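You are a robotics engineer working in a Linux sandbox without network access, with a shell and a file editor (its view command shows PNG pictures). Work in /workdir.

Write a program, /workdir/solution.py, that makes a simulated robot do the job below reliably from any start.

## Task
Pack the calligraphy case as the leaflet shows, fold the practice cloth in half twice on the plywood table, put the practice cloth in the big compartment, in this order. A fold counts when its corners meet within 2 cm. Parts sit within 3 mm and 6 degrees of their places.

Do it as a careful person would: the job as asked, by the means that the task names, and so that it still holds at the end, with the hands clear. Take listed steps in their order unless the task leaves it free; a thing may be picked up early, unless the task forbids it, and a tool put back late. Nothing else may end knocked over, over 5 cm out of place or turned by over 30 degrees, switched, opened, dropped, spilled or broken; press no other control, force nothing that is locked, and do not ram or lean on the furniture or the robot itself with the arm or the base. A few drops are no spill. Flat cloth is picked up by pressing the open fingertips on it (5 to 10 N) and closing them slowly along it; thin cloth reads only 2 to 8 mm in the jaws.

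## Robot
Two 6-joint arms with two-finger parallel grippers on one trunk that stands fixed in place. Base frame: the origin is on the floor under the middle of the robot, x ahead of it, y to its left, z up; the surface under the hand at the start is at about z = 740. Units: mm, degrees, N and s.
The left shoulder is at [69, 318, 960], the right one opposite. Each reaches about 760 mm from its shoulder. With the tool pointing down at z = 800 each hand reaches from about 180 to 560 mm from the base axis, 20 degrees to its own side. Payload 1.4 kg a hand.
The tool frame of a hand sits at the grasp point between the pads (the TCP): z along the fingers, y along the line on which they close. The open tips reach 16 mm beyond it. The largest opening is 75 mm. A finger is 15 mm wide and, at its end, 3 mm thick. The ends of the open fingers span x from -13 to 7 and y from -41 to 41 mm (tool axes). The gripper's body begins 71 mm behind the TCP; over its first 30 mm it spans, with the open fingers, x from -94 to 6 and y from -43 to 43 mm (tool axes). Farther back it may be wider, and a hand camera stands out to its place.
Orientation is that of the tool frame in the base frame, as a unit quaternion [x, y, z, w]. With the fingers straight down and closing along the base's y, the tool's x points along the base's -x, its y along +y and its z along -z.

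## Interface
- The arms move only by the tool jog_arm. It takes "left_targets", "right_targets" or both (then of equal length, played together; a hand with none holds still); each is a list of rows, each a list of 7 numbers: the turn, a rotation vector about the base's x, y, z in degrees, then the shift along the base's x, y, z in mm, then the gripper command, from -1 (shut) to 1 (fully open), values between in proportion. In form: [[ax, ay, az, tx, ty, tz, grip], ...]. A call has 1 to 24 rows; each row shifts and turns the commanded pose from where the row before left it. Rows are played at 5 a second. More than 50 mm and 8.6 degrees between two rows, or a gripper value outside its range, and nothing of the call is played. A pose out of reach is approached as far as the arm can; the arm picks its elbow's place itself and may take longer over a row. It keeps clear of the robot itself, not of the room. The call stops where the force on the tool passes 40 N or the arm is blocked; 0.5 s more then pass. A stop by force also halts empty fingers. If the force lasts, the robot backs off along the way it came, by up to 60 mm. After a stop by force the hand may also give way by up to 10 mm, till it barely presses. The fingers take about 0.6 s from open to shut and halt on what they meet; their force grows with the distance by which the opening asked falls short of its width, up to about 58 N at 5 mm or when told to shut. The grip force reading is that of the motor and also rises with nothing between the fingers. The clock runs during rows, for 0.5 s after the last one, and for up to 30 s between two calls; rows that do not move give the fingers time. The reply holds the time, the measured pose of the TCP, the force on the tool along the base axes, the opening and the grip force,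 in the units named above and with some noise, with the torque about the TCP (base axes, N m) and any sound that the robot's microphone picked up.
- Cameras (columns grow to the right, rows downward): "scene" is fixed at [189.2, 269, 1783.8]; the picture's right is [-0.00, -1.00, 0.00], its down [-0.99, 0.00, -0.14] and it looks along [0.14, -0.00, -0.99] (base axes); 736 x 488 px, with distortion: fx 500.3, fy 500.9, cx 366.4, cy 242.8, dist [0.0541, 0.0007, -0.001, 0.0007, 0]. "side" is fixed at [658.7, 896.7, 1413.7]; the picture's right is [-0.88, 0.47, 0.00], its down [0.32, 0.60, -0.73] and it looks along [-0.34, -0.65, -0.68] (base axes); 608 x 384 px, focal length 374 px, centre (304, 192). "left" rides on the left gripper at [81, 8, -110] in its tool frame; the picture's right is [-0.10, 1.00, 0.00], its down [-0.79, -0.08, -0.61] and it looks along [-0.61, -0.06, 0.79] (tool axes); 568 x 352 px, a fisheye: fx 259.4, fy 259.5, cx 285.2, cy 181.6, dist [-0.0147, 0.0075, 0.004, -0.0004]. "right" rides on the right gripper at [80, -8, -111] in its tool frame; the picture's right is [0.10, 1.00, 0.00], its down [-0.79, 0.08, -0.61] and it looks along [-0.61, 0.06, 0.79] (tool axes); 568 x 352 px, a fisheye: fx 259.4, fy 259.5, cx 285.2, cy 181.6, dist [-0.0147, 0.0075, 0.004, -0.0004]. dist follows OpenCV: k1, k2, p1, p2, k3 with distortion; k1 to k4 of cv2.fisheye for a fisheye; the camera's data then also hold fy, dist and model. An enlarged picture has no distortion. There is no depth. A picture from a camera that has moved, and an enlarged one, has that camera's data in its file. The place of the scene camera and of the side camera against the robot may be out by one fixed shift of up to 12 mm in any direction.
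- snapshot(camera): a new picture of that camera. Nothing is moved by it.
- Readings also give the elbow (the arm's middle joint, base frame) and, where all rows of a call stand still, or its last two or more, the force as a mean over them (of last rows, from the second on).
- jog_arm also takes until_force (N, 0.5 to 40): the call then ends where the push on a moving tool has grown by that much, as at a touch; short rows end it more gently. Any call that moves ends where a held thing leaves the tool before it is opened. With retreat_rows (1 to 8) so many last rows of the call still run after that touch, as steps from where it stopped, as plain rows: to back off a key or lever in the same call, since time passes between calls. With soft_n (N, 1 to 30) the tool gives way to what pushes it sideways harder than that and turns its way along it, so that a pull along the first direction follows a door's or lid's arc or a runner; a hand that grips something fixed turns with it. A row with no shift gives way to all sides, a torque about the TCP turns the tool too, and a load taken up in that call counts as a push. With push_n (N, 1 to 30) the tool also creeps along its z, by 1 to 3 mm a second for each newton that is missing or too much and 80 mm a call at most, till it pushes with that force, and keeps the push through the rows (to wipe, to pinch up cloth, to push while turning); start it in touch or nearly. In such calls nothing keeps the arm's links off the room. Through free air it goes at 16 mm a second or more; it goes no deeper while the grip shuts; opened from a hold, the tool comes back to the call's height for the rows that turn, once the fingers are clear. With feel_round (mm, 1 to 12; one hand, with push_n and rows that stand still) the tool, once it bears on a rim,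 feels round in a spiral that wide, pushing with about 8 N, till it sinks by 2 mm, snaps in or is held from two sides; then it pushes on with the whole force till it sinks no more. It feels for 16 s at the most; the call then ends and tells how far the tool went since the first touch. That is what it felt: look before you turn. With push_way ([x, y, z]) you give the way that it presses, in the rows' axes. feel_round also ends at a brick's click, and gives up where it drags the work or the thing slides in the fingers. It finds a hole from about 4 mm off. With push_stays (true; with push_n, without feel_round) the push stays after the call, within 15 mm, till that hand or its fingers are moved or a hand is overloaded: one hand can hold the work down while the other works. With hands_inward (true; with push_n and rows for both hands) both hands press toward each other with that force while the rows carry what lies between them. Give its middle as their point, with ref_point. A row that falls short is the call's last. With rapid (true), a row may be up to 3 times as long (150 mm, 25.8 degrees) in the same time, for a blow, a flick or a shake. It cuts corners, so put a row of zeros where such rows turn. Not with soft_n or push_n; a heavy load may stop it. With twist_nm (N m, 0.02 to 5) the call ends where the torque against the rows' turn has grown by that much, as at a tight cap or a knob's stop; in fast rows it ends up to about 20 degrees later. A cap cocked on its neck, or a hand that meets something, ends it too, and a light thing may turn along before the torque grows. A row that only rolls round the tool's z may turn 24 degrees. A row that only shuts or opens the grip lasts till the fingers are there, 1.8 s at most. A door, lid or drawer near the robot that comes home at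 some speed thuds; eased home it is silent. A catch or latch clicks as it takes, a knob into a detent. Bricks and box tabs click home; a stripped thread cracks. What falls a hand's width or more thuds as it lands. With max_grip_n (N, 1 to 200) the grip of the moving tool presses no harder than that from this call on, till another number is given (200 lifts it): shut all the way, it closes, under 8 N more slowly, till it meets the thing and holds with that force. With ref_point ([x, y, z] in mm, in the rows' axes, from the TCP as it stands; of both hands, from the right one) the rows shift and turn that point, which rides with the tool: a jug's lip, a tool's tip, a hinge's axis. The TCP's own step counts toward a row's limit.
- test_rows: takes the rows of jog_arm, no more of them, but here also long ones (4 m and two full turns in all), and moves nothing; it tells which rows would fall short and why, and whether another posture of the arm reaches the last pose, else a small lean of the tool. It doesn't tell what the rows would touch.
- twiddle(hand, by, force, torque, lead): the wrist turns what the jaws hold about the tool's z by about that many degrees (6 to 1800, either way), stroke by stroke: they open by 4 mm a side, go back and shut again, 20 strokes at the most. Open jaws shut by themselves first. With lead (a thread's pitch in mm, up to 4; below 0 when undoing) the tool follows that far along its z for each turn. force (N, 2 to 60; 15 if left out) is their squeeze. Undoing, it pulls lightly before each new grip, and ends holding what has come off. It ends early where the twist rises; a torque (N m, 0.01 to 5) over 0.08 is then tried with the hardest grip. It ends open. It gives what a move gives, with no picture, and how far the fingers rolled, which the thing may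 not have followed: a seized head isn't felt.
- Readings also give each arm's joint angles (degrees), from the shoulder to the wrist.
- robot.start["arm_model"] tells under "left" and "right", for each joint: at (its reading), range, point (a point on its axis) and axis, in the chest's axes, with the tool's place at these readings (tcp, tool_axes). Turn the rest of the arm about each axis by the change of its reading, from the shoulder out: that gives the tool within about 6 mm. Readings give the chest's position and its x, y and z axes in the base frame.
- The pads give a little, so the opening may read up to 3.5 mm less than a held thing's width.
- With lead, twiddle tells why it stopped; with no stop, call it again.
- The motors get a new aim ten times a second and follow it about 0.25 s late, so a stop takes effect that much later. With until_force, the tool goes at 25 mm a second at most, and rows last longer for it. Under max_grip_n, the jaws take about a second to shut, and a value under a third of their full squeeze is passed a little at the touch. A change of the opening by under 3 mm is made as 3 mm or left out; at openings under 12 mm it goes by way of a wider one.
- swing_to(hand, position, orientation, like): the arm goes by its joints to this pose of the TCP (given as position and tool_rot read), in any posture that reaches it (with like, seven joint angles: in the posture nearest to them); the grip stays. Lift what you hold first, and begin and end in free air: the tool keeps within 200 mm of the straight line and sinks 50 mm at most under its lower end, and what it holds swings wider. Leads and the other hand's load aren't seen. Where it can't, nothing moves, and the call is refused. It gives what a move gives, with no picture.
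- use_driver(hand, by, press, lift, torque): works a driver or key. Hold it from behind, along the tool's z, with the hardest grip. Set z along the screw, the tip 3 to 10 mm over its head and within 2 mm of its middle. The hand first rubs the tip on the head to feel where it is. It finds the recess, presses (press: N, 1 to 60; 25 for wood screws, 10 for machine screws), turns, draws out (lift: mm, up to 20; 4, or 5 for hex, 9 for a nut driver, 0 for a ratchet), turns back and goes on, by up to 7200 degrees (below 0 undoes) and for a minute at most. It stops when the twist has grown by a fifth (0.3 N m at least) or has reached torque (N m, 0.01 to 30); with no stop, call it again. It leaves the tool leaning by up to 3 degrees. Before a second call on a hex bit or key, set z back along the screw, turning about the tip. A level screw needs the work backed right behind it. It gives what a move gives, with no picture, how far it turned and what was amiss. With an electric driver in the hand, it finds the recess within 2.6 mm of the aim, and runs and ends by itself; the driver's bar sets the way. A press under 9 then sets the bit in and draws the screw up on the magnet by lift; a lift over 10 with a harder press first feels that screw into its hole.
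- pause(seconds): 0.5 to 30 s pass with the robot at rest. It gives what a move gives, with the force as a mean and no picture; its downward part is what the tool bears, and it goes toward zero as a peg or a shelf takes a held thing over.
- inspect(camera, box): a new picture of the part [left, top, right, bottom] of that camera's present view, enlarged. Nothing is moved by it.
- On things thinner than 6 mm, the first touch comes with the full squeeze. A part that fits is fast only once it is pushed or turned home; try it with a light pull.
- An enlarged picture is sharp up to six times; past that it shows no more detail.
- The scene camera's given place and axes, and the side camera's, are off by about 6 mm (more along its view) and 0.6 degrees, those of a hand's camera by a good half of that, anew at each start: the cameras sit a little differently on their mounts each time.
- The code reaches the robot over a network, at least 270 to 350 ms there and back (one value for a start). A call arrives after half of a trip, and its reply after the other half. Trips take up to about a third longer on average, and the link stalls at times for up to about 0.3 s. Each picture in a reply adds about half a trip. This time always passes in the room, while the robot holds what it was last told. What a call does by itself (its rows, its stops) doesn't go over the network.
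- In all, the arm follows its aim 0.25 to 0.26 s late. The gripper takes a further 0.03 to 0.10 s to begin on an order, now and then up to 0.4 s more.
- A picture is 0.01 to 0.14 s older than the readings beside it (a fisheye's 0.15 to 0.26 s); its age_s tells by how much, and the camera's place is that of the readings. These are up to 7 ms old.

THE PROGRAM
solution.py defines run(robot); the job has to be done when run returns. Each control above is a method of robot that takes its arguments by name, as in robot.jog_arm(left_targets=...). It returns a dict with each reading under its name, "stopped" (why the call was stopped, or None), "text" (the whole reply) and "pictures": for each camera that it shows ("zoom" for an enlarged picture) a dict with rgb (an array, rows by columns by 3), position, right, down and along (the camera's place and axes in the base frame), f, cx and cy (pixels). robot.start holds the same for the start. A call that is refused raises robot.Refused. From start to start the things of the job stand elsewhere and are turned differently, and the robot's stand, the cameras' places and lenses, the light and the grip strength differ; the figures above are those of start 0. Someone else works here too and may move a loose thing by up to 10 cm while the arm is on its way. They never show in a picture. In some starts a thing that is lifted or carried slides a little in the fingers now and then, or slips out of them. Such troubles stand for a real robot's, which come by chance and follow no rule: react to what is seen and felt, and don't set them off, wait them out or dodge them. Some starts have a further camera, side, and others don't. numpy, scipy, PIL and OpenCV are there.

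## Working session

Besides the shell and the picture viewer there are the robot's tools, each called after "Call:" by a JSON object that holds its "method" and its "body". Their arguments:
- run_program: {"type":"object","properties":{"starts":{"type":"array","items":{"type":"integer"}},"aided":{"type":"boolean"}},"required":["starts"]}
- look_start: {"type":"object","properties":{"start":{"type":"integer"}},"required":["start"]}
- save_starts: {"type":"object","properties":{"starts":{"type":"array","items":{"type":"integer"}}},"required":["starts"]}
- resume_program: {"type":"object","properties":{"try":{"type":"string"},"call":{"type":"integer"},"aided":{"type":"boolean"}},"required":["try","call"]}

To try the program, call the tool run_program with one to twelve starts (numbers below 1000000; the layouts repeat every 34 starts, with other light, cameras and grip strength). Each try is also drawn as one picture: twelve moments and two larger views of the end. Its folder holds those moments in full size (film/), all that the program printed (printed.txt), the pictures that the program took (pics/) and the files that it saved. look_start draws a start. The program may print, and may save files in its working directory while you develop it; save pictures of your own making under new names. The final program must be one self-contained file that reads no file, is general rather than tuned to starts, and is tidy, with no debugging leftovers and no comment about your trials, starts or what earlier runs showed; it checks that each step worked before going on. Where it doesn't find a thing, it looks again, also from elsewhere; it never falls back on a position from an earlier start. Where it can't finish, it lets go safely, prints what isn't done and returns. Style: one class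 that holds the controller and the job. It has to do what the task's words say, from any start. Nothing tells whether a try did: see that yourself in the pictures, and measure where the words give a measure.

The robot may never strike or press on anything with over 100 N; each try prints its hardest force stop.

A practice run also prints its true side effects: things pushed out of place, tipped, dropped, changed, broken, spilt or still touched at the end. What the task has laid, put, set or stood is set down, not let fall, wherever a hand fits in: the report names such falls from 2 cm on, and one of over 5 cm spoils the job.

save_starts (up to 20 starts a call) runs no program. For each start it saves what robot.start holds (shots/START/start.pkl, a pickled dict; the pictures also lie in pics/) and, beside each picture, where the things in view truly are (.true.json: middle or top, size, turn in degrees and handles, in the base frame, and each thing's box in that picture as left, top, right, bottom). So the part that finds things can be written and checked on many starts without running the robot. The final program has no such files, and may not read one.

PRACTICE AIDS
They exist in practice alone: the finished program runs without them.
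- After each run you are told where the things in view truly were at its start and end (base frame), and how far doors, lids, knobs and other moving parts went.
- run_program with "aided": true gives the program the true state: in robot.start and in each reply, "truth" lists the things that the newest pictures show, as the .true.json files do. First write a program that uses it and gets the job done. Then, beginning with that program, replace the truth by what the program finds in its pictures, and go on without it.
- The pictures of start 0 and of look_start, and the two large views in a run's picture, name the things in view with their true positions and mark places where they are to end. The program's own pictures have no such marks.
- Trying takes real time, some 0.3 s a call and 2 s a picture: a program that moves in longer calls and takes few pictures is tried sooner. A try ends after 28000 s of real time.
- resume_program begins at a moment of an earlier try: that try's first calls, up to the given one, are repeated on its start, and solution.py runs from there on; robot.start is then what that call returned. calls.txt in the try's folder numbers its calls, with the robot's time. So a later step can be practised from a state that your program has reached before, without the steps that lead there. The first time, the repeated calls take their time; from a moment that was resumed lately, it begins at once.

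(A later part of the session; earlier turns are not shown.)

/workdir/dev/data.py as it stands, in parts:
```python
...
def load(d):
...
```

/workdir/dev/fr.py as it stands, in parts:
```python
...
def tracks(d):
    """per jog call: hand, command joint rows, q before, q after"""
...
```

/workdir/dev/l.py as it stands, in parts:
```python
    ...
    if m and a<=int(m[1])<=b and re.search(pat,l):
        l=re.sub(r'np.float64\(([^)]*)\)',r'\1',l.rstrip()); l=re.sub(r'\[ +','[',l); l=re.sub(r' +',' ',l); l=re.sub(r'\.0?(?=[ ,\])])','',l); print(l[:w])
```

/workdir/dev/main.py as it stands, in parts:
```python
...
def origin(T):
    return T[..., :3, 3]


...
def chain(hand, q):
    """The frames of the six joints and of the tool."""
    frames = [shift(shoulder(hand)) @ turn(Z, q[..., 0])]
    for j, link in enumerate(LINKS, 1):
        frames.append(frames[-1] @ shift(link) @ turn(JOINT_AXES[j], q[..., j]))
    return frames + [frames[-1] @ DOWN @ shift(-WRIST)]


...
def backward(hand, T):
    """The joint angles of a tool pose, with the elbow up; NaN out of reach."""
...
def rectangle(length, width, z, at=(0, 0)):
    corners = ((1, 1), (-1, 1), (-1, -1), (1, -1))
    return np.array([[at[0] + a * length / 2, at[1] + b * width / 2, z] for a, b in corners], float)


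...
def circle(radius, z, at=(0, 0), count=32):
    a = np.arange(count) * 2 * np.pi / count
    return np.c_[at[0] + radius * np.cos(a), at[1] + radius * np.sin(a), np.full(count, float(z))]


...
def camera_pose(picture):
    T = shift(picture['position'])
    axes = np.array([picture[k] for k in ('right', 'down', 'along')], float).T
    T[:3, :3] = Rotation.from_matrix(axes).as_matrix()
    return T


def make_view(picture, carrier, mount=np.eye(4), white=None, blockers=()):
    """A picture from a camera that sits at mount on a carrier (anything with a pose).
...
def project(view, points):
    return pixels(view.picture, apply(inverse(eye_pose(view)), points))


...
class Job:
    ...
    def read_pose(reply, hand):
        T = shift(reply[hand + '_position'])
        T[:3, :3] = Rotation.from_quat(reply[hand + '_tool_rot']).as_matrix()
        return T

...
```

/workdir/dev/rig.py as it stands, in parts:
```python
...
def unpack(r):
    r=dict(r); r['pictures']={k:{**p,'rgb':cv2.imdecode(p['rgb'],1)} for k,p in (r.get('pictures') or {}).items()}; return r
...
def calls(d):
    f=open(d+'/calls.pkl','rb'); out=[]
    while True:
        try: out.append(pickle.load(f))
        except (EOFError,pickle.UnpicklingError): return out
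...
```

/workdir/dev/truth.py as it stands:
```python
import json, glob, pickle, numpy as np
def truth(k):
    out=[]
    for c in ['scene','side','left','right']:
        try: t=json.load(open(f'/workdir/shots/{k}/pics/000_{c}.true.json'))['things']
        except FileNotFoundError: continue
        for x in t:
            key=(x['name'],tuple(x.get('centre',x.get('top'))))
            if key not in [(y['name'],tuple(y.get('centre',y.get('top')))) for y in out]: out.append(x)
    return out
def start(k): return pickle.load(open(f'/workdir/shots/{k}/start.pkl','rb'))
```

View /workdir/view/a.png

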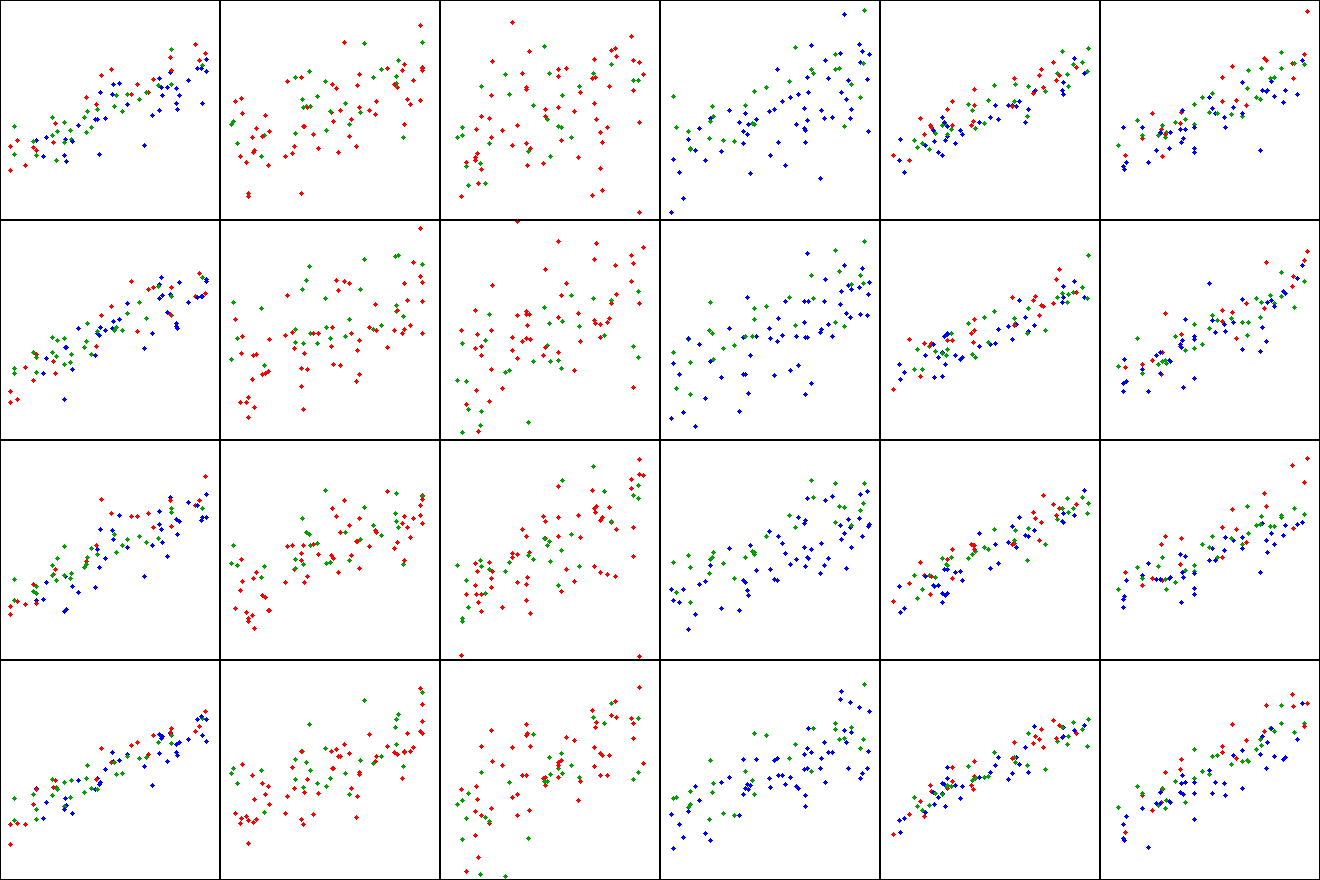

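```bash
cd /workdir/dev; cat > t25.py <<'E'
from fr import *
R={}
for d in ('014_start1','014_start35'):
    D=pickle.load(open(f'/workdir/runs/{d}/exp.pkl','rb')); S=list(dict.fromkeys(x[0] for x in D))
    for h in SIDE:
        E=np.array([x[3][h]*x[1] for x in D]).reshape(7,len(S),6); R[d,h]=(E-E.mean(0)).reshape(-1,6)
K=list(R)
for a,b in ((0,2),(1,3),(0,1),(2,3)): print(K[a],K[b],np.array([np.corrcoef(R[K[a]][:,j],R[K[b]][:,j])[0,1] for j in range(6)]))
print(np.corrcoef(np.vstack(list(R.values())).T))
C=calls('/workdir/runs/014_start1')
for name,kw,r in C[3:9]: print(name,r['time_s'],r['right_position'],r['right_tool_rot'],r['right_joint angles'],backward('right',Job.read_pose(r,'right')))
E
python t25.py
```

```text
('014_start1', 'left') ('014_start35', 'left') [0.84 0.4  0.24 0.19 0.13 0.82]
('014_start1', 'right') ('014_start35', 'right') [0.65 0.55 0.37 0.28 0.56 0.53]
('014_start1', 'left') ('014_start1', 'right') [0.58 0.31 0.09 0.3  0.06 0.48]
('014_start35', 'left') ('014_start35', 'right') [ 0.62  0.26 -0.05 -0.02  0.11  0.45]
[[ 1.   -0.06 -0.01 -0.03 -0.02  0.01]
 [-0.06  1.   -0.64 -0.5   0.04 -0.1 ]
 [-0.01 -0.64  1.    0.84 -0.11  0.09]
 [-0.03 -0.5   0.84  1.   -0.15  0.05]
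 [-0.02  0.04 -0.11 -0.15  1.   -0.  ]
 [ 0.01 -0.1   0.09  0.05 -0.    1.  ]]
jog_arm 5.7 [429.7, -420.7, 865.7] [0.088, 0.996, 0.001, -0.006] [-17.3, 40.0, 0.0, 76.8, 63.9, 90.0, -7.2] [-17.26  39.99 -13.22 -26.08  -0.03   7.16]
pause 7.1 [429.6, -420.7, 865.5] [0.088, 0.996, 0.001, -0.006] [-17.3, 40.0, 0.0, 76.8, 63.9, 90.0, -7.1] [-17.26  39.98 -13.15 -26.13  -0.03   7.16]
jog_arm 9.4 [427.9, -420.2, 867.4] [0.084, 0.996, 0.0, -0.003] [-17.2, 39.1, 0.0, 77.9, 63.4, 90.1, -7.6] [-17.2   39.08 -12.14 -26.6   -0.07   7.56]
pause 10.7 [427.9, -420.3, 867.2] [0.084, 0.996, -0.001, -0.003] [-17.2, 39.1, 0.0, 77.9, 63.3, 90.1, -7.6] [-17.17  39.07 -12.08 -26.68  -0.19   7.53]
jog_arm 12.5 [430.0, -420.9, 869.9] [0.087, 0.996, -0.001, 0.003] [-17.3, 38.7, 0.0, 77.8, 63.1, 90.0, -7.3] [-17.26  38.76 -12.31 -26.81  -0.04   7.27]
pause 13.9 [429.9, -421.0, 869.8] [0.089, 0.996, -0.002, 0.003] [-17.3, 38.7, 0.0, 77.8, 63.1, 90.2, -7.0] [-17.25  38.73 -12.24 -26.88  -0.15   7.04]
```

```bash
cd /workdir/dev; cat > t26.py <<'E'
from fr import *
C=[c for c in calls('/workdir/runs/013_start1') if not isinstance(c[2],str)]
ims=[]
for n in (11,12,202,203,236):
    p=unpack(C[n][2])['pictures']; p=p[list(p)[0]]['rgb'][:,:,::-1]; h,w=p.shape[:2]; ims.append(cv2.resize(p[h//2-150:h//2+150,w//2-150:w//2+150],(360,360)))
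cv2.imwrite('/workdir/view/a.png',np.hstack(ims))
# stiffness from force readings
T=tracks('/workdir/runs/014_start1'); C=[c for c in calls('/workdir/runs/014_start1') if not isinstance(c[2],str)]
for h in SIDE:
    A=[];B=[]
    for t in T:
        if t.hand==h:
            r=C[t.n+1][2]; q=backward(h,Job.read_pose(r,h)); F=np.array(r.get(h+'_mean force',r[h+'_contact_force'])); Mo=np.array(r[h+'_ft_torque']); fr=chain(h,q); p=origin(fr[-1])
            A.append(np.radians(t.c[-1]-q)); B.append([f[:3,a]@(np.cross((p-origin(f))/1000,F)+Mo) for f,a in zip(fr,JOINT_AXES)])
    A,B=np.array(A),np.array(B); print(h,[np.polyfit(A[:,j],B[:,j],1).round(2).tolist()+[round(np.corrcoef(A[:,j],B[:,j])[0,1],2)] for j in range(6)])
E
python t26.py | sed 's/np.float64//g'
```

```text
left [[-33.33, 0.13, (-0.78)], [-37.92, 0.08, (-0.75)], [-22.35, -0.18, (-0.32)], [-18.04, 0.14, (-0.25)], [-5.51, 0.01, (-0.51)], [-6.26, -0.02, (-0.81)]]
right [[-35.99, 0.07, (-0.83)], [-31.79, 0.04, (-0.79)], [-16.9, -0.18, (-0.24)], [-19.12, 0.11, (-0.28)], [-4.55, -0.0, (-0.41)], [-6.25, -0.02, (-0.81)]]
```

View /workdir/view/a.png

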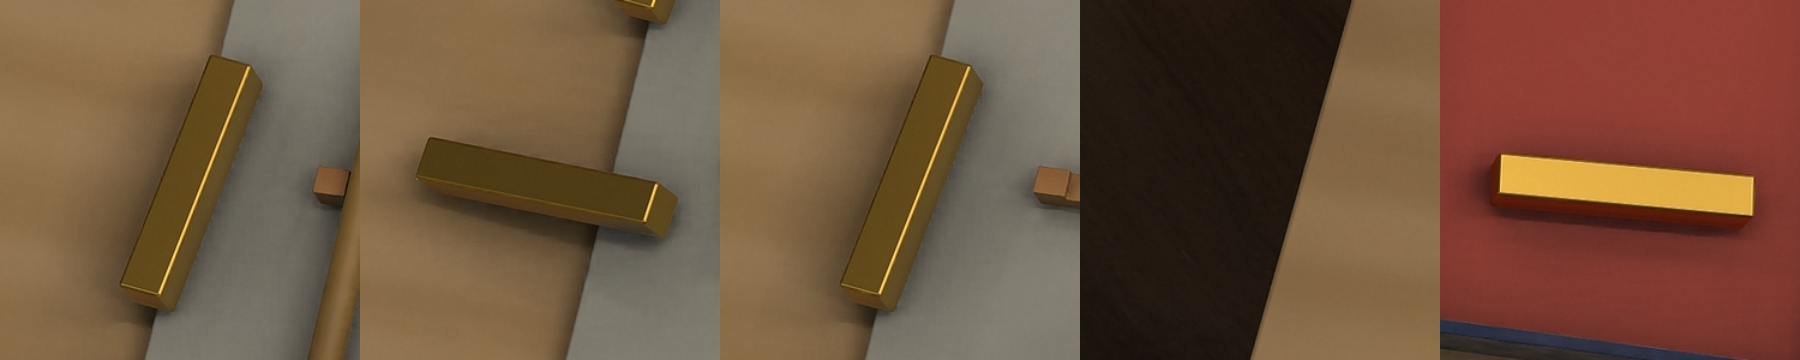

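```bash
cd /workdir/dev; cat > t27.py <<'E'
from rig import *
from truth import start
ims=[]
for k in range(34):
    s=start(k)
    if 'side' in s['pictures'] and len(ims)<4 and k in (0,3,4,5,6,7,8,9,10,11,12):
        p=s['pictures']['side']; v=make_view(p,Record(pose=camera_pose(p))); im=cv2.resize((255*(p['rgb'][:,:,::-1]/255.)**.55).astype(np.uint8),None,fx=1.6,fy=1.6,interpolation=cv2.INTER_CUBIC)
        for z,c in ((893,(0,255,0)),(855,(0,0,255))):
            r=rectangle(240,840,z,(40,0))
            for a,b in zip(r,np.roll(r,1,0)):
                for u in project(v,np.linspace(a,b,40)): cv2.circle(im,tuple(int(x) for x in u*1.6),1,c,-1)
        ims.append(cv2.resize(im,(960,606))); print(k,p['position'])
cv2.imwrite('/workdir/view/a.png',np.vstack([np.hstack(ims[:2]),np.hstack(ims[2:4])]))
E
python t27.py
```

```text
0 [ 658.7  896.7 1413.7]
3 [ 836.2  638.6 1515.2]
4 [-301.3 -733.9 2101.6]
5 [ -83.5 -395.6 1887. ]
```

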